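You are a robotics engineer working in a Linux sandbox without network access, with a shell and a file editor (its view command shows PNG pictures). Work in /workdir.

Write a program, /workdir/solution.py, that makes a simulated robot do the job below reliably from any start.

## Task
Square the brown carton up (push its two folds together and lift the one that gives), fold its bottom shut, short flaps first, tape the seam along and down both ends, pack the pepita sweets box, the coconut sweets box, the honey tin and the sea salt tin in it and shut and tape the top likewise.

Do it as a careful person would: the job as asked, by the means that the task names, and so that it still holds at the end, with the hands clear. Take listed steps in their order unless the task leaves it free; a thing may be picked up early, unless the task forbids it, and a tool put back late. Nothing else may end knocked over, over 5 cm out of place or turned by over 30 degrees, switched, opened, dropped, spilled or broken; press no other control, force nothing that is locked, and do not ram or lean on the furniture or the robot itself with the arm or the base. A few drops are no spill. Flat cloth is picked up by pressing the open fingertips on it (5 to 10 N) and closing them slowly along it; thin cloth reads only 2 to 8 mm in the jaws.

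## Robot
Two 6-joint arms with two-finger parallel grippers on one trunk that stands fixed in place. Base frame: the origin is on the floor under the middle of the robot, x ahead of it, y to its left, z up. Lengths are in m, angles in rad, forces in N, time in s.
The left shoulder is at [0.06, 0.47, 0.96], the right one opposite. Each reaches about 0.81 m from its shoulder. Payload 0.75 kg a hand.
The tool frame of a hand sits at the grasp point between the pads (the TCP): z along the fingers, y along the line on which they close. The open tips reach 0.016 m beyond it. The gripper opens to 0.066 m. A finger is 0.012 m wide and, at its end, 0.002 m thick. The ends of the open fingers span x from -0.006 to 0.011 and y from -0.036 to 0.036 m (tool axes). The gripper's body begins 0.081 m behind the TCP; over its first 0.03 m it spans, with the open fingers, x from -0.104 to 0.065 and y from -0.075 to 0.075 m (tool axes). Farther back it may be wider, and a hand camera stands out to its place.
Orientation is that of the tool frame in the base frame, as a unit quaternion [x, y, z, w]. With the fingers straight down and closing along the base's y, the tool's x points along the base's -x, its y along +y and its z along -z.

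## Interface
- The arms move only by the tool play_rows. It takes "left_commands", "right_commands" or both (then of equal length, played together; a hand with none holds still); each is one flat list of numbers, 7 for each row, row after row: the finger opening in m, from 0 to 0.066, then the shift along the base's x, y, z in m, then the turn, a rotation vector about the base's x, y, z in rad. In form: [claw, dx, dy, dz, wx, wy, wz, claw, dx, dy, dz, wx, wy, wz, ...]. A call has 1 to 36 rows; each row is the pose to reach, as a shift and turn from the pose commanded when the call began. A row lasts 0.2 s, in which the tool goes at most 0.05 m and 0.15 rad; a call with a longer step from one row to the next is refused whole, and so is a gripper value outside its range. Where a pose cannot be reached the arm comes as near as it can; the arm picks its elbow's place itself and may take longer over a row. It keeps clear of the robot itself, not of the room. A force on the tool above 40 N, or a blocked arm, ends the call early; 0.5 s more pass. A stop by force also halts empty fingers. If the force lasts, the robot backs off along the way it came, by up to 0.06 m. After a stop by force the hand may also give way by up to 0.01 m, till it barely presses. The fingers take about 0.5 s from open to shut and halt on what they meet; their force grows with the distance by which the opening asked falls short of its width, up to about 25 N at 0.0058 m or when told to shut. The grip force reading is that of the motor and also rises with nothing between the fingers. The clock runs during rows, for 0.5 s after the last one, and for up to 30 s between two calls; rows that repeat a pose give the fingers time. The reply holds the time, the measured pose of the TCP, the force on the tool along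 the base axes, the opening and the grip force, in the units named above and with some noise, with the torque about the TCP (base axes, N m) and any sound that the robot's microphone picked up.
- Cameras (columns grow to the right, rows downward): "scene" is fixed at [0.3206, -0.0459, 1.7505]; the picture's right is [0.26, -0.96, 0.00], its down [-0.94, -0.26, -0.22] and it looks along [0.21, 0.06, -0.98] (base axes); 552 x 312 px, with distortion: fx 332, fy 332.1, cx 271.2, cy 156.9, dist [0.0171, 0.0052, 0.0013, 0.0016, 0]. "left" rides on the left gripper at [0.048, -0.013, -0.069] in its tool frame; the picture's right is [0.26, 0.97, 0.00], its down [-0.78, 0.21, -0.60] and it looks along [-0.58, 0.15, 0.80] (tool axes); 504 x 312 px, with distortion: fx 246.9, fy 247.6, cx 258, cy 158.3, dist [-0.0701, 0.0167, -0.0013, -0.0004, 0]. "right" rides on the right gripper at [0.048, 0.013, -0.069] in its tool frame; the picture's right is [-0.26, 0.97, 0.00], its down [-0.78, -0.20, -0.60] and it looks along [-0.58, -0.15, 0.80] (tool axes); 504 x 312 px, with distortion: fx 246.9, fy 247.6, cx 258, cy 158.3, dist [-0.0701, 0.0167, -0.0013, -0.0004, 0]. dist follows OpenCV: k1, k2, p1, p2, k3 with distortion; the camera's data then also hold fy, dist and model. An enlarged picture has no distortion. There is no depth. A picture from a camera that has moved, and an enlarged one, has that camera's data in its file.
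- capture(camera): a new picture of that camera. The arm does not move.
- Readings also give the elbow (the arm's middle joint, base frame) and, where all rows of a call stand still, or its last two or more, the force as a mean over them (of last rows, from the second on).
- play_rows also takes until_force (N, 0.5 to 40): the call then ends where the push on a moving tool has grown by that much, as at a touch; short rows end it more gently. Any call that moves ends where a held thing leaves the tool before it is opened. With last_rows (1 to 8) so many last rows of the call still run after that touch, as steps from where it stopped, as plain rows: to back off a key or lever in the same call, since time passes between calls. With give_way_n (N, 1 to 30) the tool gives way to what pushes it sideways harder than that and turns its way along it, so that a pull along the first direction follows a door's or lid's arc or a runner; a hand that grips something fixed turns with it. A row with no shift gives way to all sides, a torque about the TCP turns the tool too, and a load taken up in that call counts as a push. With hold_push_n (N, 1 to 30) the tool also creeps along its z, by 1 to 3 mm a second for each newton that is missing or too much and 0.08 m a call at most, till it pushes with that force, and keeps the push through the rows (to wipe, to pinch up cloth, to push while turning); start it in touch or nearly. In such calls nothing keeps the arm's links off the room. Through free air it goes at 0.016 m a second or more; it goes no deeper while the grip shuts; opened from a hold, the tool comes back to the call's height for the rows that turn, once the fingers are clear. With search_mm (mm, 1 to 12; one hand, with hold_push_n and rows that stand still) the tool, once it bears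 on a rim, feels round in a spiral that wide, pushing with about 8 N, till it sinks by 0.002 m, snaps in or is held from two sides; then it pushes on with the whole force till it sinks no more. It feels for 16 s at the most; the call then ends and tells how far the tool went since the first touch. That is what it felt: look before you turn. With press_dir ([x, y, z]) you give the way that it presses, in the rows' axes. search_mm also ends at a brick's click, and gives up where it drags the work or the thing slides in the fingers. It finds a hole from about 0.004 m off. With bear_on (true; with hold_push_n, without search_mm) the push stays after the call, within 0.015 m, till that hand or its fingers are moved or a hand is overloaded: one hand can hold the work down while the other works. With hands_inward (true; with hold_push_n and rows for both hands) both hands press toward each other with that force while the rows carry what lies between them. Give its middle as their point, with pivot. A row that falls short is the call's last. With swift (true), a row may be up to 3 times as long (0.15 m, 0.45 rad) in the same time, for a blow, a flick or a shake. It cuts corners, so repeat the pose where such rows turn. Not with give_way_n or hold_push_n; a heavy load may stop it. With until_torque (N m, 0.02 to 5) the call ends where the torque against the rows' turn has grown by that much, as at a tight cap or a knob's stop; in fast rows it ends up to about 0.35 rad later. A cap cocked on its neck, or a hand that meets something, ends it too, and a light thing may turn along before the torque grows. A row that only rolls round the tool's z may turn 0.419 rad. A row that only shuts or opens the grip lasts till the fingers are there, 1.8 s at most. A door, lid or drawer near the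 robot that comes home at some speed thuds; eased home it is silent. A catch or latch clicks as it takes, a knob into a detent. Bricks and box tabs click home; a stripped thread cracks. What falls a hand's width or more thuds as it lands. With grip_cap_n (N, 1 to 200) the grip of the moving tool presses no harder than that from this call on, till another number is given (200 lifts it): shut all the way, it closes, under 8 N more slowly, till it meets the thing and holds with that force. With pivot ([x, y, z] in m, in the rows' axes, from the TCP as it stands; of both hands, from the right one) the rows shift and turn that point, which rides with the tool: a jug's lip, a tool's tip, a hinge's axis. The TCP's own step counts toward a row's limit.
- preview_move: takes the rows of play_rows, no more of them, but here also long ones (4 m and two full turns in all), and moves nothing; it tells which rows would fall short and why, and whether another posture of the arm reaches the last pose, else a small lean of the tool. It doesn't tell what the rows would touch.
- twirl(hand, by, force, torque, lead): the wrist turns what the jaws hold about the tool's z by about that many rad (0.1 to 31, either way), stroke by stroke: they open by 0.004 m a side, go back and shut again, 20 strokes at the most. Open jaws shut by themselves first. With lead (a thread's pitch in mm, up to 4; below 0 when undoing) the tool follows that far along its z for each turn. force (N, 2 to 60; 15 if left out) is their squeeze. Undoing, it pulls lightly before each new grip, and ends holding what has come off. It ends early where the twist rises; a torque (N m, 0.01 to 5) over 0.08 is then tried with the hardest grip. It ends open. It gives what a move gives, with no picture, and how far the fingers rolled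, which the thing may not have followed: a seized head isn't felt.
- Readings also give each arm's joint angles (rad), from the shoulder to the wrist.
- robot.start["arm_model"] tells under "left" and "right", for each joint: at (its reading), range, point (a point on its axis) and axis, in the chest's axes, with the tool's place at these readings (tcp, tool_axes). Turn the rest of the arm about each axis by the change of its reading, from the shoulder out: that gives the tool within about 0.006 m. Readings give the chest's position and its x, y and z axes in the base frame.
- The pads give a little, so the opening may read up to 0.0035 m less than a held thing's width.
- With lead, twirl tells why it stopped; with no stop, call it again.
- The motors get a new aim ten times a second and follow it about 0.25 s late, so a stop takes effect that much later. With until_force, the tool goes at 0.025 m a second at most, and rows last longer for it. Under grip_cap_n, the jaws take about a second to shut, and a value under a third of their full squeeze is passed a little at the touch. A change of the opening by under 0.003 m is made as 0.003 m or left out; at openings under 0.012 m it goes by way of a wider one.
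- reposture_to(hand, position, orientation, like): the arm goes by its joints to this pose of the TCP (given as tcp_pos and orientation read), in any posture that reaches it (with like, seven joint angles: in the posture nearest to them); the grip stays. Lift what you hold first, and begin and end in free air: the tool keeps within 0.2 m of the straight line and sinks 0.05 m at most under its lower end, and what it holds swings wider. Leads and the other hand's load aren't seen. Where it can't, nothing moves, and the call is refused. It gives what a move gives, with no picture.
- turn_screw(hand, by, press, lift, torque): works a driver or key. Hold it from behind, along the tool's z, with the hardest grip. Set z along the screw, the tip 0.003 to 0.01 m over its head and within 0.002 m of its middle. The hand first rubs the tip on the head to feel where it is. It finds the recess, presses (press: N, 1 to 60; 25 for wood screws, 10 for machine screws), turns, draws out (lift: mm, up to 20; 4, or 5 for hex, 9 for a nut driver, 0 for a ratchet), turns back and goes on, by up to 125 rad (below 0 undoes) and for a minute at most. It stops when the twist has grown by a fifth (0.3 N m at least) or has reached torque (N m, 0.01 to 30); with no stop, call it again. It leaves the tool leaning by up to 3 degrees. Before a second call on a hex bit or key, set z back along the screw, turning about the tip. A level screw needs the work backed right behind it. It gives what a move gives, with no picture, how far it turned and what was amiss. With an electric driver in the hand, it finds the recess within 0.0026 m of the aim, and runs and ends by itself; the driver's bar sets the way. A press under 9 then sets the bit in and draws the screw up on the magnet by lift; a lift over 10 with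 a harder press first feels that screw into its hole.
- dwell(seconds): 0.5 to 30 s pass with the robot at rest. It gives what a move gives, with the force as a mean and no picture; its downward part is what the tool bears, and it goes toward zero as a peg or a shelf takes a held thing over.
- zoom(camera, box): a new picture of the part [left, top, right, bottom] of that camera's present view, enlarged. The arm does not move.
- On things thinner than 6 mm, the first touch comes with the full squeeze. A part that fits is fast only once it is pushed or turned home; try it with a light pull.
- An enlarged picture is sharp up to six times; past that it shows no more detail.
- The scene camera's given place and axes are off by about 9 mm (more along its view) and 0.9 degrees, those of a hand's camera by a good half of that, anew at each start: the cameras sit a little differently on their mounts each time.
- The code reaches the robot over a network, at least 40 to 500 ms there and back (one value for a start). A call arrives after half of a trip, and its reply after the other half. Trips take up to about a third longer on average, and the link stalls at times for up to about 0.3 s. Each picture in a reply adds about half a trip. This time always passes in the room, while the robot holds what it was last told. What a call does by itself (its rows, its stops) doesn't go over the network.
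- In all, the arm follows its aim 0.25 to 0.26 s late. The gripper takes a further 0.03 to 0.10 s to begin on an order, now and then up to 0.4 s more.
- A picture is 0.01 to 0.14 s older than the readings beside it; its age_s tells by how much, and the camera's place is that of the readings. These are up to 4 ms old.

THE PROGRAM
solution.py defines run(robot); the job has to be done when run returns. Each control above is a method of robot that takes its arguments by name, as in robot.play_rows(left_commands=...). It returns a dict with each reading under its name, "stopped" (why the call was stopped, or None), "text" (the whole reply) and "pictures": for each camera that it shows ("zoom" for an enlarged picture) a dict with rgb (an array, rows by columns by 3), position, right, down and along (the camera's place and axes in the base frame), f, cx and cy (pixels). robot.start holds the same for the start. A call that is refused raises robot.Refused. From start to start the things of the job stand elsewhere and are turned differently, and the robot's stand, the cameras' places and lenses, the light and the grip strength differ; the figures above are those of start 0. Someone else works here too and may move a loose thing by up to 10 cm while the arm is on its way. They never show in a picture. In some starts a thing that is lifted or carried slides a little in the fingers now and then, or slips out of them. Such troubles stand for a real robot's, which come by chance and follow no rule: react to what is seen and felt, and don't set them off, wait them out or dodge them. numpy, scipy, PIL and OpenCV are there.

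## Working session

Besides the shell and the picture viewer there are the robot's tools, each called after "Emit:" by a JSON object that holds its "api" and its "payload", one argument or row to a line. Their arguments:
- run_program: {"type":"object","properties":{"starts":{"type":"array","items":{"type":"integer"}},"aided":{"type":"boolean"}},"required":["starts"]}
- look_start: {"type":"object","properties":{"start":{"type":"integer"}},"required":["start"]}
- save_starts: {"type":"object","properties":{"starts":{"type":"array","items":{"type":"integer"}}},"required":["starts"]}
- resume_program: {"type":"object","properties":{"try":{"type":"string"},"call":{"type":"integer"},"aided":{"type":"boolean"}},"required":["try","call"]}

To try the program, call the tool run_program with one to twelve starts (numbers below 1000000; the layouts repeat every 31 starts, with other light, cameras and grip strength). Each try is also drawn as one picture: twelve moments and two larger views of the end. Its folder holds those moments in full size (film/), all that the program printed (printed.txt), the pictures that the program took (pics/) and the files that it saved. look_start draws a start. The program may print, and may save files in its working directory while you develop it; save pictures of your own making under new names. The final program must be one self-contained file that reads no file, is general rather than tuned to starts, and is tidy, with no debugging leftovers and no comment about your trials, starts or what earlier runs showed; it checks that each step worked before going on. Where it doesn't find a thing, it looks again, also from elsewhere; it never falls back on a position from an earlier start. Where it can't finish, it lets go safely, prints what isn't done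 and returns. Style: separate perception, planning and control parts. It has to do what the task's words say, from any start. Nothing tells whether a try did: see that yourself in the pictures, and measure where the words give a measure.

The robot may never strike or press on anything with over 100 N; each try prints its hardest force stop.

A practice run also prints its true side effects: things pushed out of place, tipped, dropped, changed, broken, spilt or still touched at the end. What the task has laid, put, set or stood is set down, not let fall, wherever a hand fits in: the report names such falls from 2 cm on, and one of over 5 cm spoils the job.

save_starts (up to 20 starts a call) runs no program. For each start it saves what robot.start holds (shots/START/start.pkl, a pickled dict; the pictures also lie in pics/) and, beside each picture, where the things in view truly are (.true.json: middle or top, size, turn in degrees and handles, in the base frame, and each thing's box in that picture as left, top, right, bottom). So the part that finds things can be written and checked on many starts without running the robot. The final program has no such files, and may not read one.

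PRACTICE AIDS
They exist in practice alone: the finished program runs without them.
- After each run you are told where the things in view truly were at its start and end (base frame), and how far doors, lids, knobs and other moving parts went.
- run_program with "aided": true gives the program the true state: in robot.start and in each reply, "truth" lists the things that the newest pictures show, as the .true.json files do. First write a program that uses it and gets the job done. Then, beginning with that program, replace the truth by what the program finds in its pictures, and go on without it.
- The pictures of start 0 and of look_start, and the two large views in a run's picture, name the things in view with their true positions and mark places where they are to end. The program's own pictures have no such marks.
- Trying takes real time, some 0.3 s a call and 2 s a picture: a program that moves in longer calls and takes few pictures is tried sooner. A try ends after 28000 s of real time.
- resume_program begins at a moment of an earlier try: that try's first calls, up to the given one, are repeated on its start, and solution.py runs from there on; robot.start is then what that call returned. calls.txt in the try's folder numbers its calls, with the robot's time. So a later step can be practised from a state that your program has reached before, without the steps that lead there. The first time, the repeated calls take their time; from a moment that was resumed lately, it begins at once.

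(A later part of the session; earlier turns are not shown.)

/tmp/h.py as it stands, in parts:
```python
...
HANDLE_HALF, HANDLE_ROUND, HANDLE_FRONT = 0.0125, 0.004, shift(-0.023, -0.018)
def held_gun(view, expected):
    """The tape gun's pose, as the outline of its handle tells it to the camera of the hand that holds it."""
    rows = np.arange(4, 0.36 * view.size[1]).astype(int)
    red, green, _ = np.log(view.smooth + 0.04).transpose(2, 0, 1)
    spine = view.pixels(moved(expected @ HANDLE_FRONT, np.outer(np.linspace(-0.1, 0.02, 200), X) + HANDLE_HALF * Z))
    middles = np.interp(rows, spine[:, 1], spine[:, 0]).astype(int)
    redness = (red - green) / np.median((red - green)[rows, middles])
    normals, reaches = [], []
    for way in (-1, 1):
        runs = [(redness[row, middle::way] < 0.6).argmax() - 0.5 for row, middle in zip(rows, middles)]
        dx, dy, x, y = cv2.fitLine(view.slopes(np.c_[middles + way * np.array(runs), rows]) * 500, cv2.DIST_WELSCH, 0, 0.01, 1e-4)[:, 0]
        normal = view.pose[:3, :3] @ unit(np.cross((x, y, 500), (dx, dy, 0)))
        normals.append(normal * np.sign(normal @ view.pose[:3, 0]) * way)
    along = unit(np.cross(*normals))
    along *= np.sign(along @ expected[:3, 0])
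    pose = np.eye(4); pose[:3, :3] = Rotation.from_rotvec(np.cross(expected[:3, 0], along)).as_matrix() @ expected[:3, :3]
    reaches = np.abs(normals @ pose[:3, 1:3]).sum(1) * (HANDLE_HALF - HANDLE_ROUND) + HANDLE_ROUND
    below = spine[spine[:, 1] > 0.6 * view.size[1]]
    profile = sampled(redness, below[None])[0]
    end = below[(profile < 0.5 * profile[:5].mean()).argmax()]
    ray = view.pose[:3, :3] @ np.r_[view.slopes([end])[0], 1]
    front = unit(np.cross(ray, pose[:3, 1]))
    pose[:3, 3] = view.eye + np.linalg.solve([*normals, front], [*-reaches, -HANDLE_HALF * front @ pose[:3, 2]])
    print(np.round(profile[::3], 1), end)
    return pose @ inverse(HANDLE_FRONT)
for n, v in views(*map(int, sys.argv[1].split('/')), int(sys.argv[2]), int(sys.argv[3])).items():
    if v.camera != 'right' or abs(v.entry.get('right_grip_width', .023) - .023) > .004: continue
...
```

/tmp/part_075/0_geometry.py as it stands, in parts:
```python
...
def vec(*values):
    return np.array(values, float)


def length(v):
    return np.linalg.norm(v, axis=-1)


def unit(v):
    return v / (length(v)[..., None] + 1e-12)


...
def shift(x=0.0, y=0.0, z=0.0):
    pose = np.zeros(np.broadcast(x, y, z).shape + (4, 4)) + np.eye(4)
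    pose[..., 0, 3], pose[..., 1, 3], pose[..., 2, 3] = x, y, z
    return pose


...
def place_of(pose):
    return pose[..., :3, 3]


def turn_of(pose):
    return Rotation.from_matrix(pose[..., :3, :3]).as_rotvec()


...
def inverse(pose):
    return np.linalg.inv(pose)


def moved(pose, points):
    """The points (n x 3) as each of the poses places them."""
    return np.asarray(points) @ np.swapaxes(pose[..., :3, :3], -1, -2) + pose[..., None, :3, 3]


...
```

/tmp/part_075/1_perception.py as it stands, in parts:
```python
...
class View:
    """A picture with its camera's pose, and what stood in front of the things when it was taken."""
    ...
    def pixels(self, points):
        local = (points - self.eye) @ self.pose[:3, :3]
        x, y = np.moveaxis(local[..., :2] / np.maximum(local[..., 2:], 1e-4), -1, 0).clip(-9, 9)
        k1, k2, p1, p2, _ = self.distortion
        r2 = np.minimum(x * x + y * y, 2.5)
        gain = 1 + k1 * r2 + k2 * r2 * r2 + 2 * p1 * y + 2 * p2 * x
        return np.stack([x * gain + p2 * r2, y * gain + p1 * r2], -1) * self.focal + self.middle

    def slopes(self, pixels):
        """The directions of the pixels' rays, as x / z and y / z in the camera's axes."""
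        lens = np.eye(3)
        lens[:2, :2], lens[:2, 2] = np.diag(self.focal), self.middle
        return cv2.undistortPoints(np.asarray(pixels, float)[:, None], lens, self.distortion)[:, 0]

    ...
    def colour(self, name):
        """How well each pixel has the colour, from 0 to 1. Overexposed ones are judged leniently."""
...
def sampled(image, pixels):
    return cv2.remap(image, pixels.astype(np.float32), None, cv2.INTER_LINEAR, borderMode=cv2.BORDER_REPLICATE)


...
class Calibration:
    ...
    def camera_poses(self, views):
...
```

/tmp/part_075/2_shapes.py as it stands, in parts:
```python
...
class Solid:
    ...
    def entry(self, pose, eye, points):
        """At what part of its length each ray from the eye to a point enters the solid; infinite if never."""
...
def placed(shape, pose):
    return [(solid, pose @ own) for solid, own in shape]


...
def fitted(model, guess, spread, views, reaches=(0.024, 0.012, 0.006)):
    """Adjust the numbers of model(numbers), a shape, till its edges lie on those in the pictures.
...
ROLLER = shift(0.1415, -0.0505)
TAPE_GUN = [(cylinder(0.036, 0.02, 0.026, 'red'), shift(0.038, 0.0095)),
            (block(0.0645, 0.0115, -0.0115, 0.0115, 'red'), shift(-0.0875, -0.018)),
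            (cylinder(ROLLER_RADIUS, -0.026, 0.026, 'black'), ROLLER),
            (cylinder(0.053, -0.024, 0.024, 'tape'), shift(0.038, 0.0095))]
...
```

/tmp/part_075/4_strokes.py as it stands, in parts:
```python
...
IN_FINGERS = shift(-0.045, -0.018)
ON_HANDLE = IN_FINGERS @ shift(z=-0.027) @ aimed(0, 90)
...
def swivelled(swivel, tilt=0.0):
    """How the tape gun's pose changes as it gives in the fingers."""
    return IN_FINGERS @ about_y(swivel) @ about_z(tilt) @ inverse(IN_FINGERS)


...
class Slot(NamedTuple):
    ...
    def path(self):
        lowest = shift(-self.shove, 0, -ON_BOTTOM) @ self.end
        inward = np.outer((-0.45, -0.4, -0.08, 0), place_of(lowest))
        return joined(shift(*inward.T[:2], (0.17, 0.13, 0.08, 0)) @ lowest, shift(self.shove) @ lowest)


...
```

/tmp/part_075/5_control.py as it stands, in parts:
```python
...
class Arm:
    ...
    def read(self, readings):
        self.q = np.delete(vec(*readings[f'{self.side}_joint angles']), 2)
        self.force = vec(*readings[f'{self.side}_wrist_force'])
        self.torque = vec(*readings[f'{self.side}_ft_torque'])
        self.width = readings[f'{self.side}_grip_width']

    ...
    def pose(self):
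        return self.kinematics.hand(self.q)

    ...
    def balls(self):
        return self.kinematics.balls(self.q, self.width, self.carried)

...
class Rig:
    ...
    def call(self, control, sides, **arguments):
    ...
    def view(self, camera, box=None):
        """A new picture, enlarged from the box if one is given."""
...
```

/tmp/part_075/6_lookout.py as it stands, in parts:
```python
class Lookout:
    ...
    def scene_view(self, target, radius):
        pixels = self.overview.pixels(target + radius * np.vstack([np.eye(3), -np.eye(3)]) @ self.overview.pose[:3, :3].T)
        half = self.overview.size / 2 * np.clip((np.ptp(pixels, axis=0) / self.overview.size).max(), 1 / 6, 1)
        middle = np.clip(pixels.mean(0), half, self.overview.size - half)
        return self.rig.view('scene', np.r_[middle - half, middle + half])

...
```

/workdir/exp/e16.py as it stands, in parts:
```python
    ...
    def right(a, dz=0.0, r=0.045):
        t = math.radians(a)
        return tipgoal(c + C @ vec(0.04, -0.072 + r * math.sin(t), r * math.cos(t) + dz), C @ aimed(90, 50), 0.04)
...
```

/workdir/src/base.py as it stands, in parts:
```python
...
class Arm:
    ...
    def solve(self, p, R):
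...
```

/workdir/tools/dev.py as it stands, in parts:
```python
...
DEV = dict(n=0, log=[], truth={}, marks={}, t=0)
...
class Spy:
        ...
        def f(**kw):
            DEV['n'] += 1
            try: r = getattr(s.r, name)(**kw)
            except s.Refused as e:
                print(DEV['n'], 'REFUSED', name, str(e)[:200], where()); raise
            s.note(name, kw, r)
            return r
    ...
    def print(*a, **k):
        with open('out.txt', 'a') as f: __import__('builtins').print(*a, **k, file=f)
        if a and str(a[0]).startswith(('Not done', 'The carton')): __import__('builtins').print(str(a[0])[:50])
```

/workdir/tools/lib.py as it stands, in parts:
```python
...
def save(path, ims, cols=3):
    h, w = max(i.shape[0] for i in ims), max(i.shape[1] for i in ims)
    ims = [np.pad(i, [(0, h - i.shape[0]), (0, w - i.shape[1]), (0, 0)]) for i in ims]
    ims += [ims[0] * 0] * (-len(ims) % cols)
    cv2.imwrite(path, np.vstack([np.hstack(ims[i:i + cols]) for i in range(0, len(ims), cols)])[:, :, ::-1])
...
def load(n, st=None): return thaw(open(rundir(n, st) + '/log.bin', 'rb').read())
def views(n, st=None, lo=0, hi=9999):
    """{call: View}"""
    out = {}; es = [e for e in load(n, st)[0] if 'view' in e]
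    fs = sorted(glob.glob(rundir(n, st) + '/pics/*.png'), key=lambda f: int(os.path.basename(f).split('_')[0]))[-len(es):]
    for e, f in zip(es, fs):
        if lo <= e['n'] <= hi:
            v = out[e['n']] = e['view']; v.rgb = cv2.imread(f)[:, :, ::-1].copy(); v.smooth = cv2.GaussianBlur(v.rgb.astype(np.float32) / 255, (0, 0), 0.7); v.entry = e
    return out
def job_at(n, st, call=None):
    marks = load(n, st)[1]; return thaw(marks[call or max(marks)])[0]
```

View /tmp/a.png

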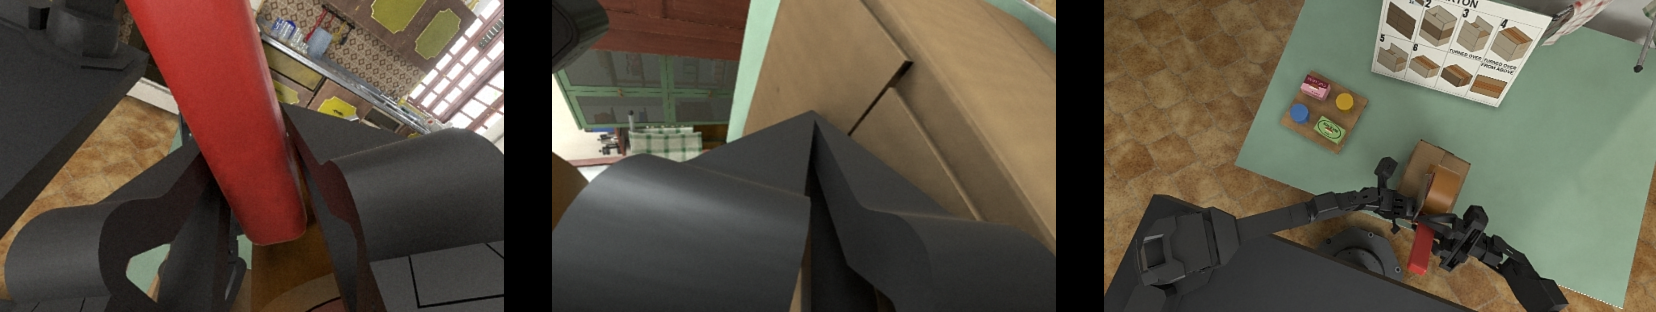

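```bash
cd /workdir; python3 - <<'E'
s=open('/tmp/h.py').read()
s=s[:s.index('for n, v in views')]
s=s.replace("    print(np.round(profile[::3], 1), end)\n","    DBG.append((end, profile))\n")
s=s.replace("    below = spine[spine[:, 1] > 0.6 * view.size[1]]\n","""    pose[:3, 3] = view.eye + np.linalg.solve([*normals, along], [*-reaches, along @ (place_of(expected @ HANDLE_FRONT) - view.eye)])
    below = view.pixels(moved(pose, np.outer(np.linspace(-0.02, 0.02, 100), X) + HANDLE_HALF * Z))
""")
s+='''
DBG=[]
job=job_at(75,3,313); log=load(76)[0]; e=[e for e in log if e['n']==363][0]
pic=json.load(open('/workdir/runs/076_start3/pics/363_right.json')) if os.path.exists('/workdir/runs/076_start3/pics/363_right.json') else None
print(sorted(glob.glob('/workdir/runs/076_start3/pics/*')), pic)
'''
open('/tmp/h.py','w').write(s)
E
python3 /tmp/h.py; cat runs/076_start3/pics/*right.json | tr -d ' \n' | cut -c1-600
```

```text
['/workdir/runs/076_start3/pics/405_right.json', '/workdir/runs/076_start3/pics/405_right.png', '/workdir/runs/076_start3/pics/406_left.json', '/workdir/runs/076_start3/pics/406_left.png', '/workdir/runs/076_start3/pics/407_scene.json', '/workdir/runs/076_start3/pics/407_scene.png'] None
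{"position":[0.3116,-0.137,1.1077],"right":[0.8901,-0.0692,0.4506],"down":[0.3122,-0.6276,-0.7132],"along":[0.3321,0.7754,-0.537],"f":246.9,"cx":258.0,"cy":158.3,"fy":247.6,"dist":[-0.0701,0.0167,-0.0013,-0.0004,0],"model":"radial","age_s":0.023}
```

```bash
cd /workdir; python3 - <<'E'
s=open('/tmp/h.py').read()
s=s[:s.index('pic=json.load')]
s+='''
pic=json.load(open('/workdir/runs/076_start3/pics/405_right.json')); pic['rgb']=cv2.imread('/workdir/runs/076_start3/pics/405_right.png')[:,:,::-1]
e=[e for e in load(75,3)[0] if e['n']==362][0]; job.right.read(e)
v=View(pic,'right',job.right.q); v.pose=job.rig.calibration.camera_poses([v])[0]; v.entry=e
ims=[]
for v in [v]+[v for v in views(61,5,340,370).values() if v.camera=='right']:
    hand = v.entry['arms']['right'][1]; G0 = hand @ inverse(ON_HANDLE); G = held_gun(v, G0); D = inverse(G0) @ G
    print('rot', np.degrees(turn_of(D)).round(1), 'grip', (place_of(D @ IN_FINGERS - IN_FINGERS) * 1e3).round(1), DBG[-1][0].round(), DBG[-1][1][::8].round(1))
    for g in [t for t in v.entry['truth'] if t['name'] == 'red tape gun']:
        d = unit(inverse(G0)[:3, :3] @ (vec(*g['centre']) - g['handles'][0]))
        print('true sw %.1f tl %.1f' % (-np.degrees(d[2]), np.degrees(np.arctan2(d[1], d[0])) - 10.9), 'centre err', (G0[:3,:3].T @ (place_of(G) - g['centre']) * 1e3).round(1), (G0[:3,:3].T @ (place_of(G0) - g['centre']) * 1e3).round(1))
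    im=v.rgb.copy()
    for s,p in placed(TAPE_GUN,G):
        for u,w in v.pixels(moved(p,s.edges[:,0])): cv2.circle(im,(int(u),int(w)),1,(0,255,255),-1)
    cv2.circle(im,tuple(DBG[-1][0].astype(int).tolist()),3,(255,255,0),-1); ims.append(im)
save('/tmp/a.png',ims,3)
'''
open('/tmp/h.py','w').write(s)
E
python3 /tmp/h.py
```

```text
rot [ 0.   5.4 -0.8] grip [-21.3  -5.7 -10.9] [242. 166.] [1.1 1.  1.  1.  1.  1.  1.  1.  1.  1.  1.  0.9 0.9]
true sw -1.2 tl 2.5 centre err [-25.2 -12.2 -13. ] [-4.  -5.9  2.1]
rot [  0.   55.4 -14.1] grip [-35.6   2.2  16.7] [229. 160.] [-0.1 -0.1 -0.1 -0.1 -0.1 -0.1 -0.1 -0.1 -0.1 -0.1 -0.1 -0.1 -0.1]
rot [  0.   55.6 -13.8] grip [-37.5   2.1  17.8] [230. 155.] [-0.1 -0.1 -0.1 -0.1 -0.1 -0.1 -0.1 -0.1 -0.1 -0.1 -0.1 -0.1 -0.1]
```

```bash
cd /workdir; cat >> /tmp/h.py <<'E'
v=View(pic,'right',job.right.q)
red, green, blue = np.log(v.smooth + 0.04).transpose(2, 0, 1)
r,g,b=v.smooth.transpose(2,0,1)
m=np.dstack([np.clip((red-green)/1.4,0,1)*255]*3).astype(np.uint8)
m2=np.dstack([v.colour('red')*255]*3).astype(np.uint8)
save('/tmp/a.png',[cv2.resize(i[:,100:360],None,fx=2.2,fy=2.2) for i in (ims[0],m,m2)],3)
E
python3 /tmp/h.py >/dev/null
```

```text
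(no output)
```

View /tmp/a.png

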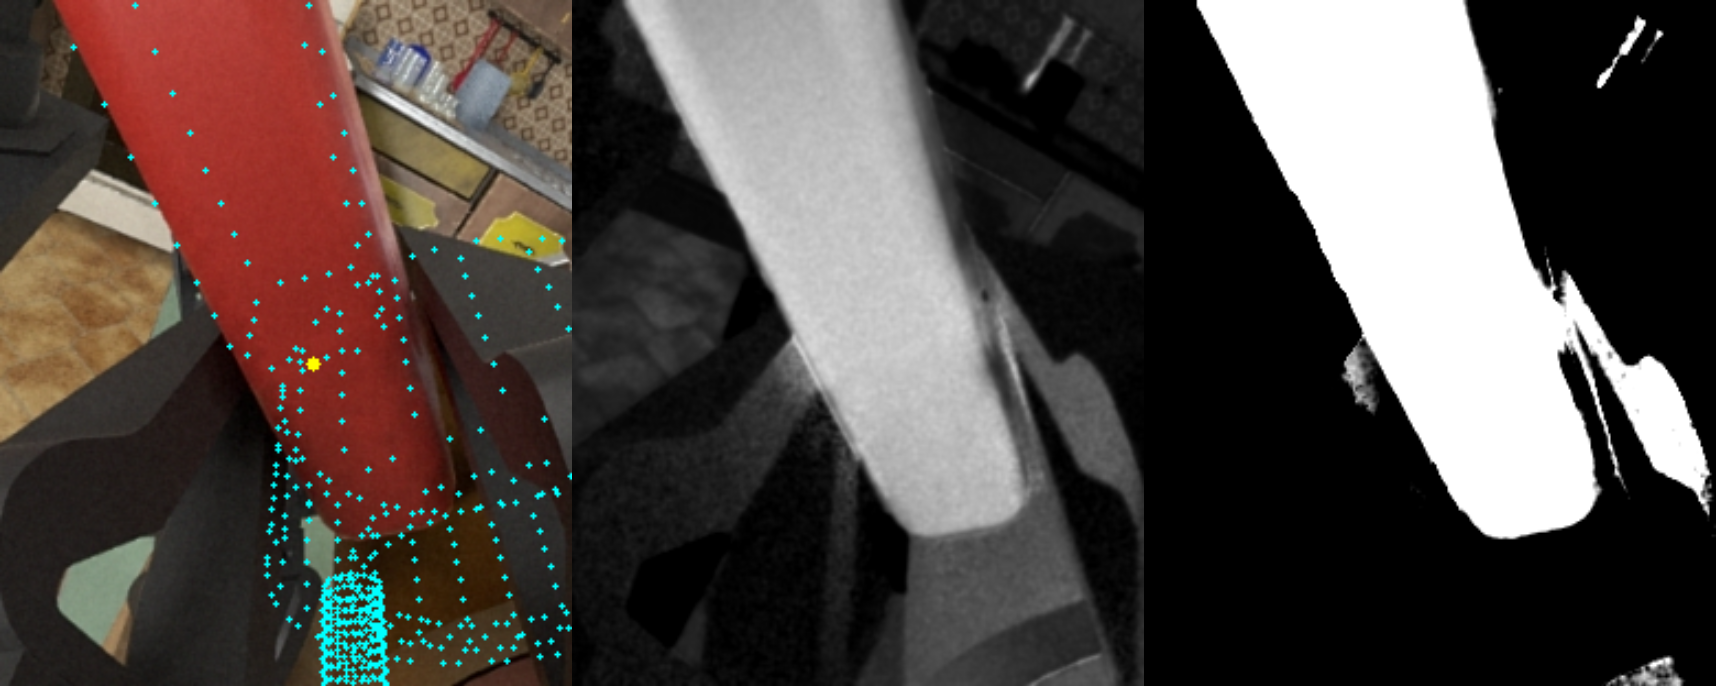

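```bash
cd /workdir; cat > exp/f2.py <<'E'
def main(job):
    r = DEV['robot']; rig = job.rig
    def right(d, w=(0, 0, 0), n=5):
        rows = [[0, *(vec(*d) * (i + 1) / n), *(vec(*w) * (i + 1) / n)] for i in range(n)]
        rig.call('play_rows', [], right_commands=np.ravel(rows).tolist())
    def look():
        rig.view('right'); job.lookout.scene_view(place_of(job.right.pose @ inverse(ON_HANDLE)), 0.12)
    look()
    for dy in (-.012, -.012, -.012, -.012):
        right((0, dy, 0)); look()
    right((0.02, 0, .025)); look()
    right((0, 0, .03), (0, .5, 0)); look()
    right((0, 0, -.03), (0, -.5, 0)); right((0.03, -.03, 0)); right((0, 0, -.025))
    for dy in (.02, .015, .015, .015, .012):
        right((0, dy, 0)); look()
    right((0, 0, .03)); look()
    right((0, 0, .03), (0, .5, 0)); look()
E
tools/mk exp/f2.py 75/3:362
```

```text
(no output)
```

Emit:
{"api": "resume_program", "payload": {
  "try": "075_start3",
  "call": 362,
  "aided": true
}}

```text
start 3: the program ran to its end; ended at 527 s after 44 calls; force stops 0; side effects: pc carton back bottom is still touched; pc gun is still touched; picture: runs/077_start3/film.png
truly, at the start (base frame, m): brown carton middle [0.478, -0.071, 0.732], turned -83.0 degrees; pepita sweets box middle [0.519, 0.236, 0.753], turned 77.0 degrees; brown carton inside top [0.434, -0.077, 0.803], turned -83.0 degrees; coconut sweets box middle [0.63, 0.325, 0.758], turned 85.0 degrees; honey tin middle [0.614, 0.221, 0.759], turned 81.0 degrees; sea salt tin middle [0.535, 0.339, 0.759], turned 81.0 degrees; brown carton front bottom flap middle [0.392, -0.082, 0.732], turned to 0.0 degrees (shut 90.0, open 0.0); brown carton back bottom flap middle [0.409, -0.221, 0.741], turned to 0.0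 degrees (shut 90.0, open 0.0); brown carton left bottom flap middle [0.392, -0.052, 0.738], turned to 0.0 degrees (shut 90.0, open 0.0); brown carton back wall middle [0.495, -0.21, 0.741], turned to 178.0 degrees (shut 90.0, open 0.0); brown carton left wall middle [0.474, -0.041, 0.738], turned to 2.0 degrees (shut 90.0, open 0.0); brown carton left top flap middle [0.556, -0.031, 0.738], turned to 0.0 degrees (shut 90.0, open 0.0); brown carton front top flap middle [0.564, -0.061, 0.732], turned to 0.0 degrees (shut 90.0, open 0.0); brown carton back top flap middle [0.581, -0.2, 0.741], turned to 0.0 degrees (shut 90.0, open 0.0); parts board middle [0.574, 0.278, 0.734], turned 81.0 degrees; red tape gun middle [0.572, -0.459, 0.759], turned 6.0 degrees
truly, at the end (base frame, m): brown carton middle [0.451, -0.018, 0.851], turned 176.0 degrees; pepita sweets box middle [0.519, 0.236, 0.753], turned 77.0 degrees; coconut sweets box middle [0.63, 0.325, 0.758], turned 85.0 degrees; honey tin middle [0.614, 0.221, 0.759], turned 81.0 degrees; sea salt tin middle [0.535, 0.339, 0.759], turned 81.0 degrees; brown carton right bottom flap middle [0.376, -0.086, 0.897], turned to 91.9 degrees (shut 90.0, open 0.0); brown carton back bottom flap middle [0.436, -0.125, 0.902], turned to 90.4 degrees (shut 90.0, open 0.0); brown carton right wall middle [0.34, -0.081, 0.851], turned to 87.2 degrees (shut 90.0, open 0.0); red tape gun middle [0.418, -0.087, 1.065], turned -38.0 degrees; brown carton front bottom flap middle [0.448, -0.054, 0.902], turned to 90.0 degrees (shut 90.0, open 0.0); brown carton back wall middle [0.433, -0.161, 0.851], turned to 92.8 degrees (shut 90.0, open 0.0); brown carton left bottom flap middle [0.508, -0.093, 0.898], turned to 90.1 degrees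 (shut 90.0, open 0.0); brown carton right top flap middle [0.34, -0.081, 0.769], turned to 0.0 degrees (shut 90.0, open 0.0); brown carton left wall middle [0.543, -0.097, 0.851], turned to 87.2 degrees (shut 90.0, open 0.0); brown carton front top flap middle [0.451, -0.018, 0.765], turned to 0.1 degrees (shut 90.0, open 0.0); parts board middle [0.574, 0.278, 0.734], turned 81.0 degrees
truly, parts that move: brown carton front bottom flap turns from 90 (shut) to 0 (open) degrees: 0 at the start, 0 to 90 on the way, 90 at the end; brown carton back bottom flap turns from 90 (shut) to 0 (open) degrees: 0 at the start, 0 to 90.4 on the way, 90.4 at the end; brown carton left bottom flap turns from 90 (shut) to 0 (open) degrees: 0 at the start, 0 to 90.1 on the way, 90.1 at the end; brown carton back wall turns from 90 (shut) to 0 (open) degrees: 178 at the start, 92.8 to 178 on the way, 92.8 at the end; brown carton left wall turns from 90 (shut) to 0 (open) degrees: 2 at the start, 2 to 87.2 on the way, 87.2 at the end; brown carton left top flap turns from 90 (shut) to 0 (open) degrees: 0 at the start, 0 to 0 on the way, 0 at the end; brown carton front top flap turns from 90 (shut) to 0 (open) degrees: 0 at the start, 0 to 0.1 on the way, 0.1 at the end; brown carton back top flap turns from 90 (shut) to 0 (open) degrees: 0 at the start, 0 to 0 on the way, 0 at the end
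```

```bash
cd /workdir; cat runs/077*/out.txt; python3 - <<'E'
exec(open('tools/lib.py').read())
V=views(77); ims=[]
for n,v in V.items():
    if v.camera!='right': continue
    e=V[n+1].entry; G0=e['arms']['right'][1]@inverse(ON_HANDLE)
    for g in [t for t in e['truth'] if t['name']=='red tape gun']:
        d = unit(inverse(G0)[:3, :3] @ (vec(*g['centre']) - g['handles'][0]))
        print(n,'sw %.1f tl %.1f' % (-np.degrees(d[2]), np.degrees(np.arctan2(d[1], d[0])) - 10.9), (moved(inverse(G0),[g['centre'],g['handles'][0]])*1e3).round().ravel())
    ims.append(v.rgb[:,100:370])
save('/tmp/a.png',ims,7)
E
```

```text
calls 406 t 527.1
363 sw 0.6 tl 31.1 [   8.  -95. -151.  -63. -159. -150.]
366 sw -1.5 tl 2.0 [  4.   6.  -2. -89. -16.  -5.]
369 sw -0.5 tl 2.1 [  4.   6.  -3. -89. -15.  -4.]
372 sw -0.6 tl 2.2 [  4.   6.  -3. -89. -16.  -4.]
375 sw -0.8 tl 2.3 [  3.   7.  -3. -89. -15.  -4.]
378 sw -0.5 tl -0.3 [  5.   4.  -3. -89. -13.  -4.]
381 sw -0.5 tl 0.1 [  2.   5.  -2. -91. -13.  -3.]
387 sw -3.1 tl 1.3 [  3.   6.  -1. -90. -14.  -7.]
390 sw -5.8 tl 1.7 [  2.   7.   0. -90. -14.  -9.]
393 sw -6.5 tl 2.2 [  2.   8.   1. -91. -14. -10.]
396 sw -6.7 tl 1.9 [  1.   7.   2. -90. -14.  -9.]
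399 sw -6.1 tl 2.1 [  1.   7.   1. -91. -14.  -9.]
402 sw -5.8 tl 1.5 [  2.   7.   1. -90. -13.  -9.]
405 sw -5.7 tl 1.3 [ -0.   7.   1. -92. -13.  -9.]
```

View /tmp/a.png

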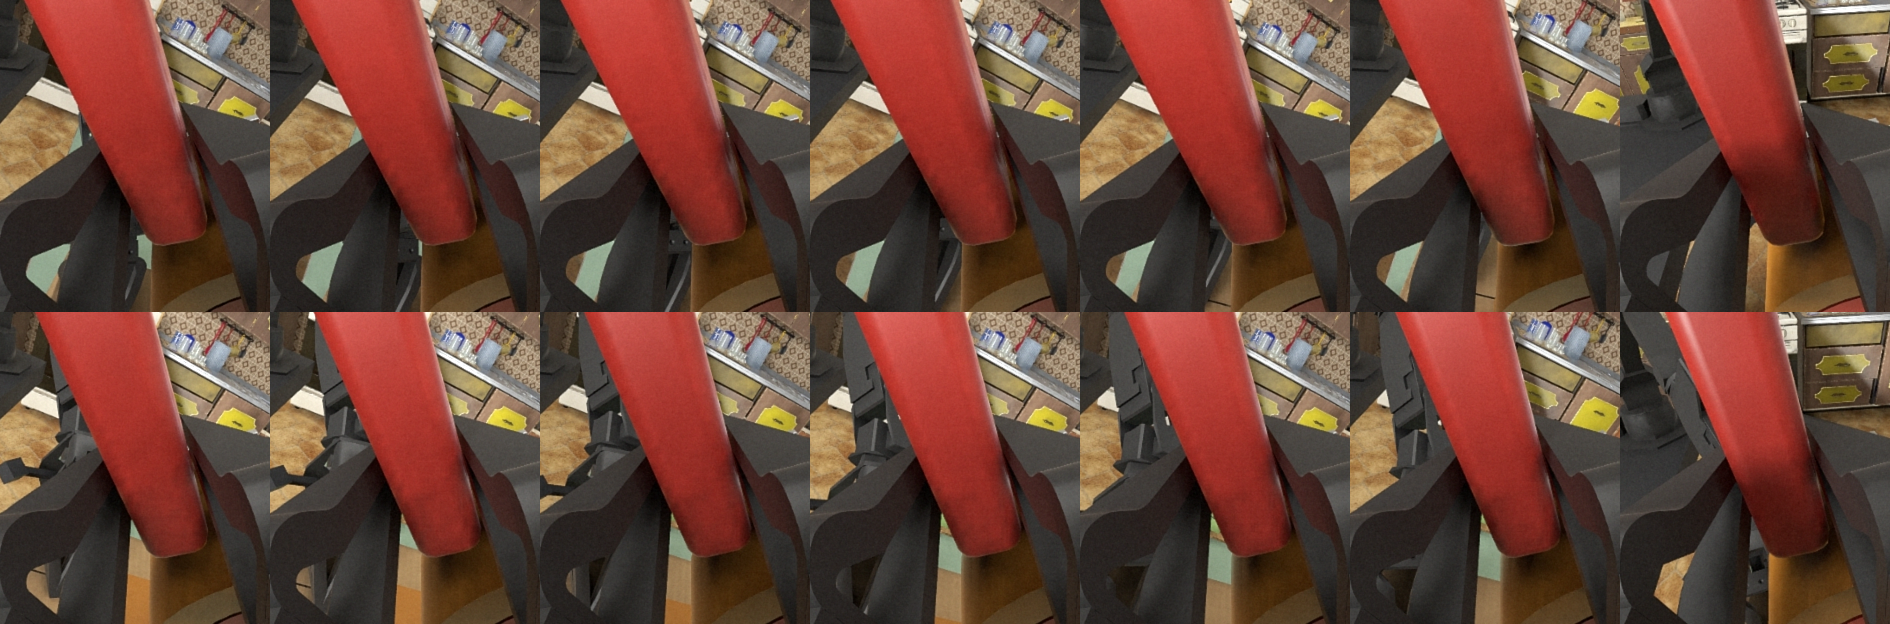

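```bash
cd /workdir; cat > /tmp/h.py <<'E'
exec(open('/workdir/tools/lib.py').read())
def handle_edges(view):
    """The normals of the planes through the eye that graze both sides of the held handle, and its front end's pixel."""
    red, green, _ = np.log(view.smooth + 0.04).transpose(2, 0, 1)
    redness = (red - green) / np.median((red - green)[120:180, 240:265])
    _, labels = cv2.connectedComponents(cv2.morphologyEx((redness > 0.6).astype(np.uint8), cv2.MORPH_OPEN, np.ones((9, 9))))
    handle = labels == labels[150, 252]
    rows = np.arange(3, 105)
    steps = length(cv2.Sobel(view.smooth ** 0.5, -1, 1, 0, ksize=3)) / 8
    steps = np.sqrt(np.maximum(steps - cv2.blur(steps, (9, 1)), 0))
    normals = []
    for way in (-1, 1):
        rims = np.array([np.flatnonzero(handle[row])[-(way > 0)] for row in rows])
        x, y = view.slopes(np.c_[rims, rows]).T
        tries = np.array(list(itertools.product(np.arange(-4, 20, 0.33), repeat=2))) * way / view.focal[0]
        xs = np.polyval(np.polyfit(y, x, 1), y) + np.linspace(*tries.T, len(y)).T
        rays = np.stack(np.broadcast_arrays(xs, y, 1), -1) @ view.pose[:3, :3].T
        score = sampled(steps, view.pixels(view.eye + rays)).mean(1)
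        best = rays[score.argmax()]
        DBG.append(view.pixels(view.eye + best)); print((tries[score.argmax()] * view.focal[0] * way).round(1), '%.2f' % score.max(), end=' ')
        normals.append(unit(np.cross(best[-1], best[0])) * way)
    return np.array(normals)
V=views(77); ims=[]; V2=views(61,5,340,370)
for n,v in list(V.items())[2:]+list(V2.items()):
    if v.camera!='right': continue
    DBG=[]; N=handle_edges(v); e=v.entry; G0=e['arms']['right'][1]@inverse(ON_HANDLE)
    a=G0[:3,:3].T@unit(np.cross(*N)); a*=np.sign(a[0])
    print(n,'sw %.1f tl %.1f'%(-np.degrees(a[2]),np.degrees(a[1])),(N@(v.eye-place_of(G0@IN_FINGERS))*1e3).round(1),end=' ')
    for g in [t for t in (V[n+1].entry['truth'] if v is V.get(n) else []) if t['name']=='red tape gun']:
        d = unit(inverse(G0)[:3, :3] @ (vec(*g['centre']) - g['handles'][0]))
        print('true %.1f %.1f' % (-np.degrees(d[2]), np.degrees(np.arctan2(d[1], d[0])) - 10.9),(N@(v.eye-g['handles'][0])*1e3).round(1),end='')
    print(); im=v.rgb.copy()
    for P in DBG:
        for u,w in P[::10]: cv2.circle(im,(round(u),round(w)),1,(0,255,255),-1)
    ims.append(im[:160,100:370])
save('/tmp/a.png',ims,5)
E
python3 /tmp/h.py
```

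```text
[-0.4  0.6] 0.24 [ 8.5 11.5] 0.25 366 sw -1.3 tl 2.5 [15.2 11.5] true -1.5 2.0 [20.6  7. ]
[0.3 0.6] 0.24 [ 8.9 11.8] 0.25 369 sw 0.1 tl 2.3 [14.5 12. ] true -0.5 2.1 [20.2  7.4]
[0.3 0.6] 0.23 [ 8.9 12.2] 0.25 372 sw -0.4 tl 2.5 [15.1 11.5] true -0.6 2.2 [20.5  7. ]
[0.3 0.6] 0.24 [ 9.2 11.8] 0.25 375 sw -0.1 tl 2.4 [14.7 11.9] true -0.8 2.3 [20.7  7. ]
[-0.   0.6] 0.25 [ 9.2 10.2] 0.26 378 sw 0.4 tl 0.4 [14.8 11.6] true -0.5 -0.3 [21.1  6.4]
[-0.7  0.6] 0.30 [10.9  5.9] 0.27 381 sw -1.9 tl 0.5 [15.6 11.4] true -0.5 0.1 [21.2  6. ]
[0.3 1. ] 0.18 [4.6 7.6] 0.23 387 sw -4.8 tl 1.7 [14.7 11.4] true -3.1 1.3 [20.6  6.2]
[0.6 1. ] 0.20 [3.9 6.6] 0.19 390 sw -8.0 tl 1.7 [13.3 12.7] true -5.8 1.7 [19.7  7. ]
[1.  0.6] 0.18 [4.3 6.6] 0.19 393 sw -6.5 tl 1.6 [13.2 12.6] true -6.5 2.2 [19.8  7.2]
[0.6 1. ] 0.19 [3.9 6.6] 0.18 396 sw -7.3 tl 1.7 [13.4 12.6] true -6.7 1.9 [19.9  6.8]
[0.6 0.6] 0.20 [3.9 6.6] 0.18 399 sw -7.4 tl 1.7 [13.4 12.4] true -6.1 2.1 [19.6  7. ]
[0.6 0.6] 0.21 [5.2 6.9] 0.28 402 sw -6.9 tl 1.3 [13.1 13. ] true -5.8 1.5 [19.9  6.9]
[ 1.  -0.4] 0.23 [6.2 3.9] 0.24 405 sw -9.5 tl 1.9 [13.5 13.1] true -5.7 1.3 [19.8  6.6]Traceback (most recent call last):
  File "/tmp/h.py", line 26, in <module>
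    DBG=[]; N=handle_edges(v); e=v.entry; G0=e['arms']['right'][1]@inverse(ON_HANDLE)
              ~~~~~~~~~~~~^^^
  File "/tmp/h.py", line 13, in handle_edges
    rims = np.array([np.flatnonzero(handle[row])[-(way > 0)] for row in rows])
                     ~~~~~~~~~~~~~~~~~~~~~~~~~~~^^^^^^^^^^^^
IndexError: index 0 is out of bounds for axis 0 with size 0
```

```bash
cd /workdir; cat > /tmp/g.py <<'E'
exec(open('/workdir/tools/lib.py').read())
if not os.path.exists('/tmp/gv.pk'):
    D=[]
    for r in ((75,3),(75,18),(75,7),(75,12),(74,),(77,)):
        for n,v in views(*r).items():
            e=v.entry
            if v.camera!='scene' or not ('swivel' in e['where'] or 'held_gun' in e['where'] or r==(77,) and n>364): continue
            G0=e['arms']['right'][1]@inverse(ON_HANDLE)
            for g in [t for t in e['truth'] if t['name']=='red tape gun']:
                d = unit(inverse(G0)[:3, :3] @ (vec(*g['centre']) - g['handles'][0])); c=moved(inverse(G0),[g['centre']])[0]
                v.entry=None; D.append((r,n,v.__dict__,G0,-np.degrees(np.arcsin(d[2])),c[2]+d[2]*.1415))
    pickle.dump(D,open('/tmp/gv.pk','wb'))
D=pickle.load(open('/tmp/gv.pk','rb'))
def mk(d):
    v=View.__new__(View); v.__dict__.update(d); return v
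def est(v,gun):
    v.balls=(v.balls[0],v.balls[1]*float(sys.argv[1]))
    def model(values): return placed(TAPE_GUN, gun @ swivelled(*values[:2]) @ shift(*values[2:]))
    fits=[fitted(model,(s,0,0,0,0),(2.5,2,0.004,0.002,0.002),[v],(0.01,0.005)) for s in range(-15,19,3)]
    val,_,sup=max(fits,key=lambda f:f[2][:,0].sum()/(f[2][:,1].sum()+20))
    return val,sup
last=None;E=[]
for r,n,d,G0,sw,off in D:
    val,sup=est(mk(d),G0); o=place_of(swivelled(*val[:2])@shift(*val[2:])@ROLLER)[2]
    if r!=last: print('\n',r,end=': '); last=r
    print('%d:%+.0f/%+.0f(%d)'%(n,val[0]-sw,(o-off)*1e3,sup[:,0].sum()),end=' '); E.append(val[0]-sw)
print('\n',np.percentile(np.abs(E),(50,80,90,95,100)))
E
time python3 /tmp/g.py 0.75
```

```text
 (75, 3): 315:+4/-9(41) 323:-0/+5(28) 336:+1/+3(30) 344:+1/+2(32) 354:-2/+9(27) 374:-1/+7(37) 385:-2/+7(42) 400:-2/+8(40) 415:-0/+2(38) 431:+0/+0(37) 
 (75, 18): 303:-1/-1(44) 311:+4/-16(25) 322:-3/+5(25) 339:+0/-2(28) 347:+1/-5(42) 357:+2/-7(38) 375:+6/-24(20) 386:+3/-14(21) 400:-2/+4(27) 522:-3/+7(32) 530:-2/+3(47) 544:-0/-2(30) 568:-1/+2(38) 1114:-1/+0(47) 1122:-3/+5(39) 1134:-3/+7(32) 1151:-2/+4(19) 1159:+0/-2(28) 1178:-8/+20(18) 1209:-7/+16(16) 1226:-12/+31(17) 1238:-4/+2(11) 1248:-14/+34(12) 1264:-14/+33(11) 
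 (75, 7): 332:-1/+4(32) 340:-2/+8(26) 350:-3/+9(30) 371:-3/+6(32) 866:+2/-3(25) 874:-3/+10(37) 886:-1/+4(31) 911:-4/+10(36) 920:-4/+10(30) 
 (75, 12): 321:-14/+48(29) 329:-0/+4(26) 340:-1/+3(42) 366:-0/+3(72) 872:-12/+40(30) 880:+0/+2(22) 891:-1/+5(43) 914:-1/+5(76) 
 (74,): 334:-1/-5(74) 337:-1/-5(71) 342:-0/-6(54) 349:+16/-60(31) 352:+17/-62(27) 356:+16/-59(17) 360:+16/-60(16) 365:+0/-7(54) 368:-1/-4(53) 372:-1/-3(55) 376:-1/-5(47) 385:+0/-7(48) 387:-1/-3(45) 390:+0/-7(43) 392:+1/-8(40) 397:+2/-10(38) 403:+11/-45(25) 405:+12/-48(27) 408:+11/-45(28) 410:+13/-52(28) 413:+17/-62(27) 416:-0/-7(37) 
 (77,): 367:-2/+9(30) 370:-0/+5(31) 373:-3/+11(31) 376:+0/+4(36) 379:+0/+4(35) 382:-0/+4(20) 388:+0/+4(34) 391:+0/+3(27) 394:-2/+10(29) 397:-2/+7(33) 400:-3/+14(28) 403:-2/+9(33) 406:+2/-1(23) 
 [ 1.7172  4.0247 12.7328 15.6116 17.0948]
real	0m25.283s
user	0m22.494s
sys	0m1.435s
```

```bash
cd /workdir; grep -n "SETBACK\|REFUSED" runs/075_start18/out.txt | cut -c1-220; grep -n "SETBACK\|REFUSED" runs/075_start12/out.txt | cut -c1-220; cat part/3_planning.py
```

```text
14:bare 6 435 SETBACK the tape has gaps attempt:1842>seal:2192>tape_seam:2111
17:465 SETBACK the carton is not as it should be attempt:1842>seal:2190>hold_flaps:2081>find_carton
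50:981 SETBACK left hand out of reach, approached as far as the arm can attempt:1842>seal:2189>fold_long_flaps:2062>hold_far_flap:2050>begin:1984>approach:1865>go>travel
52:996 SETBACK left hand out of reach, approached as far as the arm can attempt:1842>seal:2189>fold_long_flaps:2062>hold_far_flap:2050>begin:1984>approach:1865>go>travel
54:1012 SETBACK left hand out of reach, approached as far as the arm can attempt:1842>seal:2189>fold_long_flaps:2062>hold_far_flap:2050>begin:1984>approach:1865>go>travel
61:bare 16 1326 SETBACK the tape has gaps attempt:1842>seal:2192>tape_seam:2111
64:1353 SETBACK no room or reach to take up the tape gun attempt:1842>seal:2192>tape_seam:2086>hoisting_spot>easiest
9:227 SETBACK stopped in row 2 (right hand): the held thing left the tool; the commanded pose is now the measured one attempt:1842>seal:2187>fold_short_flaps:2044>nip_near_flap:2027>grip
40:774 SETBACK stopped in row 2 (right hand): the held thing left the tool; the commanded pose is now the measured one attempt:1842>seal:2187>fold_short_flaps:2044>nip_near_flap:2027>grip
# ======================================================================================================
# Planning: reach, clearance and ways through free air
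# ======================================================================================================

class Setback(Exception):
    """Something did not go as planned."""


SIDES = ('left', 'right')
STRAIGHT_WRIST = 0.22      # nearer than this to straight, the wrist cannot follow rows
EASY = 0.8
RESTING = vec(0.1, -0.5, 1.9, 0, 1.4, 0)
ROBOT_STAND = {'platform': ((-0.4, -0.72, 0.79), (0.18, 0.72, 0.833)), 'mast': ((-0.4, -0.2, 0.8), (0.0, 0.2, 2.0))}


class Planner:
    """Knows what stands in the room, as boxes, and finds what the arms can do among it."""

    def __init__(self, arms):
        self.arms = arms
        self.boxes = {}
        self.random = np.random.default_rng(0)
        for name, corners in ROBOT_STAND.items():
            self.put(name, corners)

    def put(self, name, corners, pose=np.eye(4)):
        low, high = np.min(corners, 0), np.max(corners, 0)
        self.boxes[name] = [(inverse(pose @ at((low + high) / 2)), (high - low) / 2)]

    def put_shape(self, name, shape):
        self.boxes[name] = [(inverse(pose @ at(solid.corners.mean(0))), np.ptp(solid.corners, axis=0) / 2)
                            for solid, pose in shape]

    def forget(self, name):
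        self.boxes.pop(name, None)

    def distances(self, points, ignored=()):
        """How far each point is from the nearest thing."""
        nearest = np.full(points.shape[:-1], np.inf)
        for name in self.boxes.keys() - set(ignored):
            for into, half in self.boxes[name]:
                beyond = np.abs(points @ into[:3, :3].T + into[:3, 3]) - half
                nearest = np.minimum(nearest, length(np.maximum(beyond, 0)) + np.minimum(beyond.max(-1), 0))
        return nearest

    def clearance(self, side, q, opening, touching=(), other_arm=False, carried=()):
        """For each posture, the arm's least distance from the room, from itself and from the other arm."""
        arm = self.arms[side]
        centres, radii = arm.kinematics.balls(q, opening, carried or arm.carried)
        gaps = self.distances(centres, touching) - radii
        gaps[..., radii <= 0.01] += 0.02 * bool(touching)
        foot = place_of(arm.kinematics.mount) - 0.1 * Z
        own = length(centres[..., 9:, None, :] - centres[..., None, :4, :]) - radii[9:, None] - radii[:4]
        least = [gaps.min(-1), own.min((-1, -2)), (length(centres[..., 9:, :] - foot) - radii[9:]).min(-1) - 0.1]
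        if other_arm:
            others, other_radii = self.arms[SIDES[side == 'left']].balls()
            least.append((length(centres[..., None, :] - others) - radii[:, None] - other_radii).min((-1, -2)) - 0.01)
        return np.min(least, 0)

    def rated(self, side, path, opening, touching=(), carried=()):
        """The ease of a hand's path, up to 1 and below 0 if it cannot be done, and the posture to begin in."""
        path = np.reshape(path, (-1, 4, 4))
        arm, options = self.arms[side], [(-9.0, -9.0, None)]
        for q in arm.kinematics.postures(filled_in([np.concatenate([path[:1], path])], 0.02, 6)[0]):
            if np.isfinite(q).all():
                slack = min((q - JOINT_LOW).min() - 0.03, (JOINT_HIGH - q).min() - 0.03,
                            2 * (np.abs(q[:, 4]).min() - STRAIGHT_WRIST), 1 - np.abs(np.diff(q, axis=0)).max())
                ease = min(slack / 0.25, 1)
                if ease > -1:
                    ease = min(ease, self.clearance(side, q, opening, touching, carried=carried).min() / 0.02)
                options.append((ease - 0.02 * np.abs(q[0] - arm.q).max(), ease, q[0]))
        return max(options, key=lambda option: option[0])[1:]

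    def route(self, side, goal):
        """Postures that lead through free air from the arm's present one to the goal."""
        arm = self.arms[side]
        ends = np.array([arm.goal_q, goal])
        end_gaps = self.clearance(side, ends, arm.opening, other_arm=True)

        def free(q, margin):
            near_ends = (end_gaps - 0.002 + 0.03 * length(q[:, None] - ends)).min(1)
            return self.clearance(side, q, arm.opening, other_arm=True) > np.minimum(margin, near_ends)

        for count, margin in ((0, 0.025), (150, 0.025), (400, 0.02), (700, 0.01)):
            nodes = ends[0] + self.random.uniform(-0.2, 1.2, (count, 1)).clip(0, 1) * (ends[1] - ends[0])
            nodes += self.random.normal(size=(count, 6)) * self.random.uniform(0.05, 0.7, (count, 1))
            usable = ((nodes > JOINT_LOW + 0.1) & (nodes < JOINT_HIGH - 0.1)).all(1) & (np.abs(nodes[:, 4]) > 0.35)
            nodes = np.vstack([ends, nodes[usable & free(nodes, margin + 0.01)]])
            costs = length((nodes[:, None] - nodes) * [1, 1, 1, 0.5, 0.5, 0.3]) + 0.05
            checked = set()
            for _ in range(600):
                after = dijkstra(costs, indices=1, return_predecessors=True)[1]
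                if after[0] < 0:
                    break
                way = [0]
                while way[-1] != 1:
                    way.append(after[way[-1]])
                for i, j in set(zip(way, way[1:])) - checked:
                    checked.add((i, j))
                    if not free(np.linspace(nodes[i], nodes[j], 2 + int(costs[i, j] / 0.03)), margin).all():
                        costs[i, j] = costs[j, i] = 0
                if costs[way[:-1], way[1:]].all():
                    return nodes[way]
        raise Setback(f'no free way for the {side} arm')

    def viewpoints(self, side, target, near, far, count=20000):
        """Free postures in which the hand's camera has the target in sight, and the camera's places."""
        low, high = vec(-0.6, -0.9, 0.7, -2.2, 0.45, -2.6), vec(1.3, 0.8, 2.5, 2.2, 1.9, 2.6)
        q = self.random.uniform(low, high, (count, 6))
        hands = self.arms[side].kinematics.hand(q)
        eyes = moved(hands, [(0.046, 0, -0.085)])[:, 0]
        gaze = hands[:, :3, :3] @ unit(vec(-0.36, -0.08 * self.arms[side].kinematics.mirror, 0.93))
        distance = length(target - eyes)
        good = ((unit(target - eyes) * gaze).sum(1) > 0.96) & (distance > near) & (distance < far)
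        good[good] = self.clearance(side, q[good], OPEN, other_arm=True) > 0.04
        return q[good], eyes[good]

    def tour(self, side, targets, stops):
        """So many viewpoints for each target, as different as can be in every joint, in a short order."""
        chosen = [self.arms[side].q]
        for q in [self.viewpoints(side, target, 0.3, 0.62, 60000)[0] for target in targets] * stops:
            chosen.append(q[length((q[:, None] - chosen) / q.std(0)).min(1).argmax()])
        ordered = [chosen.pop(0)]
        while chosen:
            ordered.append(chosen.pop(length(np.array(chosen) - ordered[-1]).argmin()))
        return ordered[1:]


def least(eases):
    """The least of the eases, which are not worked out further than to the first that cannot be done."""
    lowest = 1.0
    for ease in eases:
        lowest = min(lowest, ease)
        if lowest <= 0:
            break
    return lowest


def most(eases):
    """The greatest of the eases, which are not worked out further than to the first easy one."""
    greatest = -9.0
    for ease in eases:
        greatest = max(greatest, ease)
        if greatest > EASY:
            break
    return greatest


def easiest(options, ease, what):
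    """The first of the options that is easy, or else the easiest that can be done."""
    best, best_ease = None, 0.0
    for option in options:
        own = ease(option)
        if own > EASY:
            return option
        if own > best_ease * 1.1:
            best, best_ease = option, own
    if not best_ease:
        raise Setback(f'no room or reach to {what}')
    return best
```

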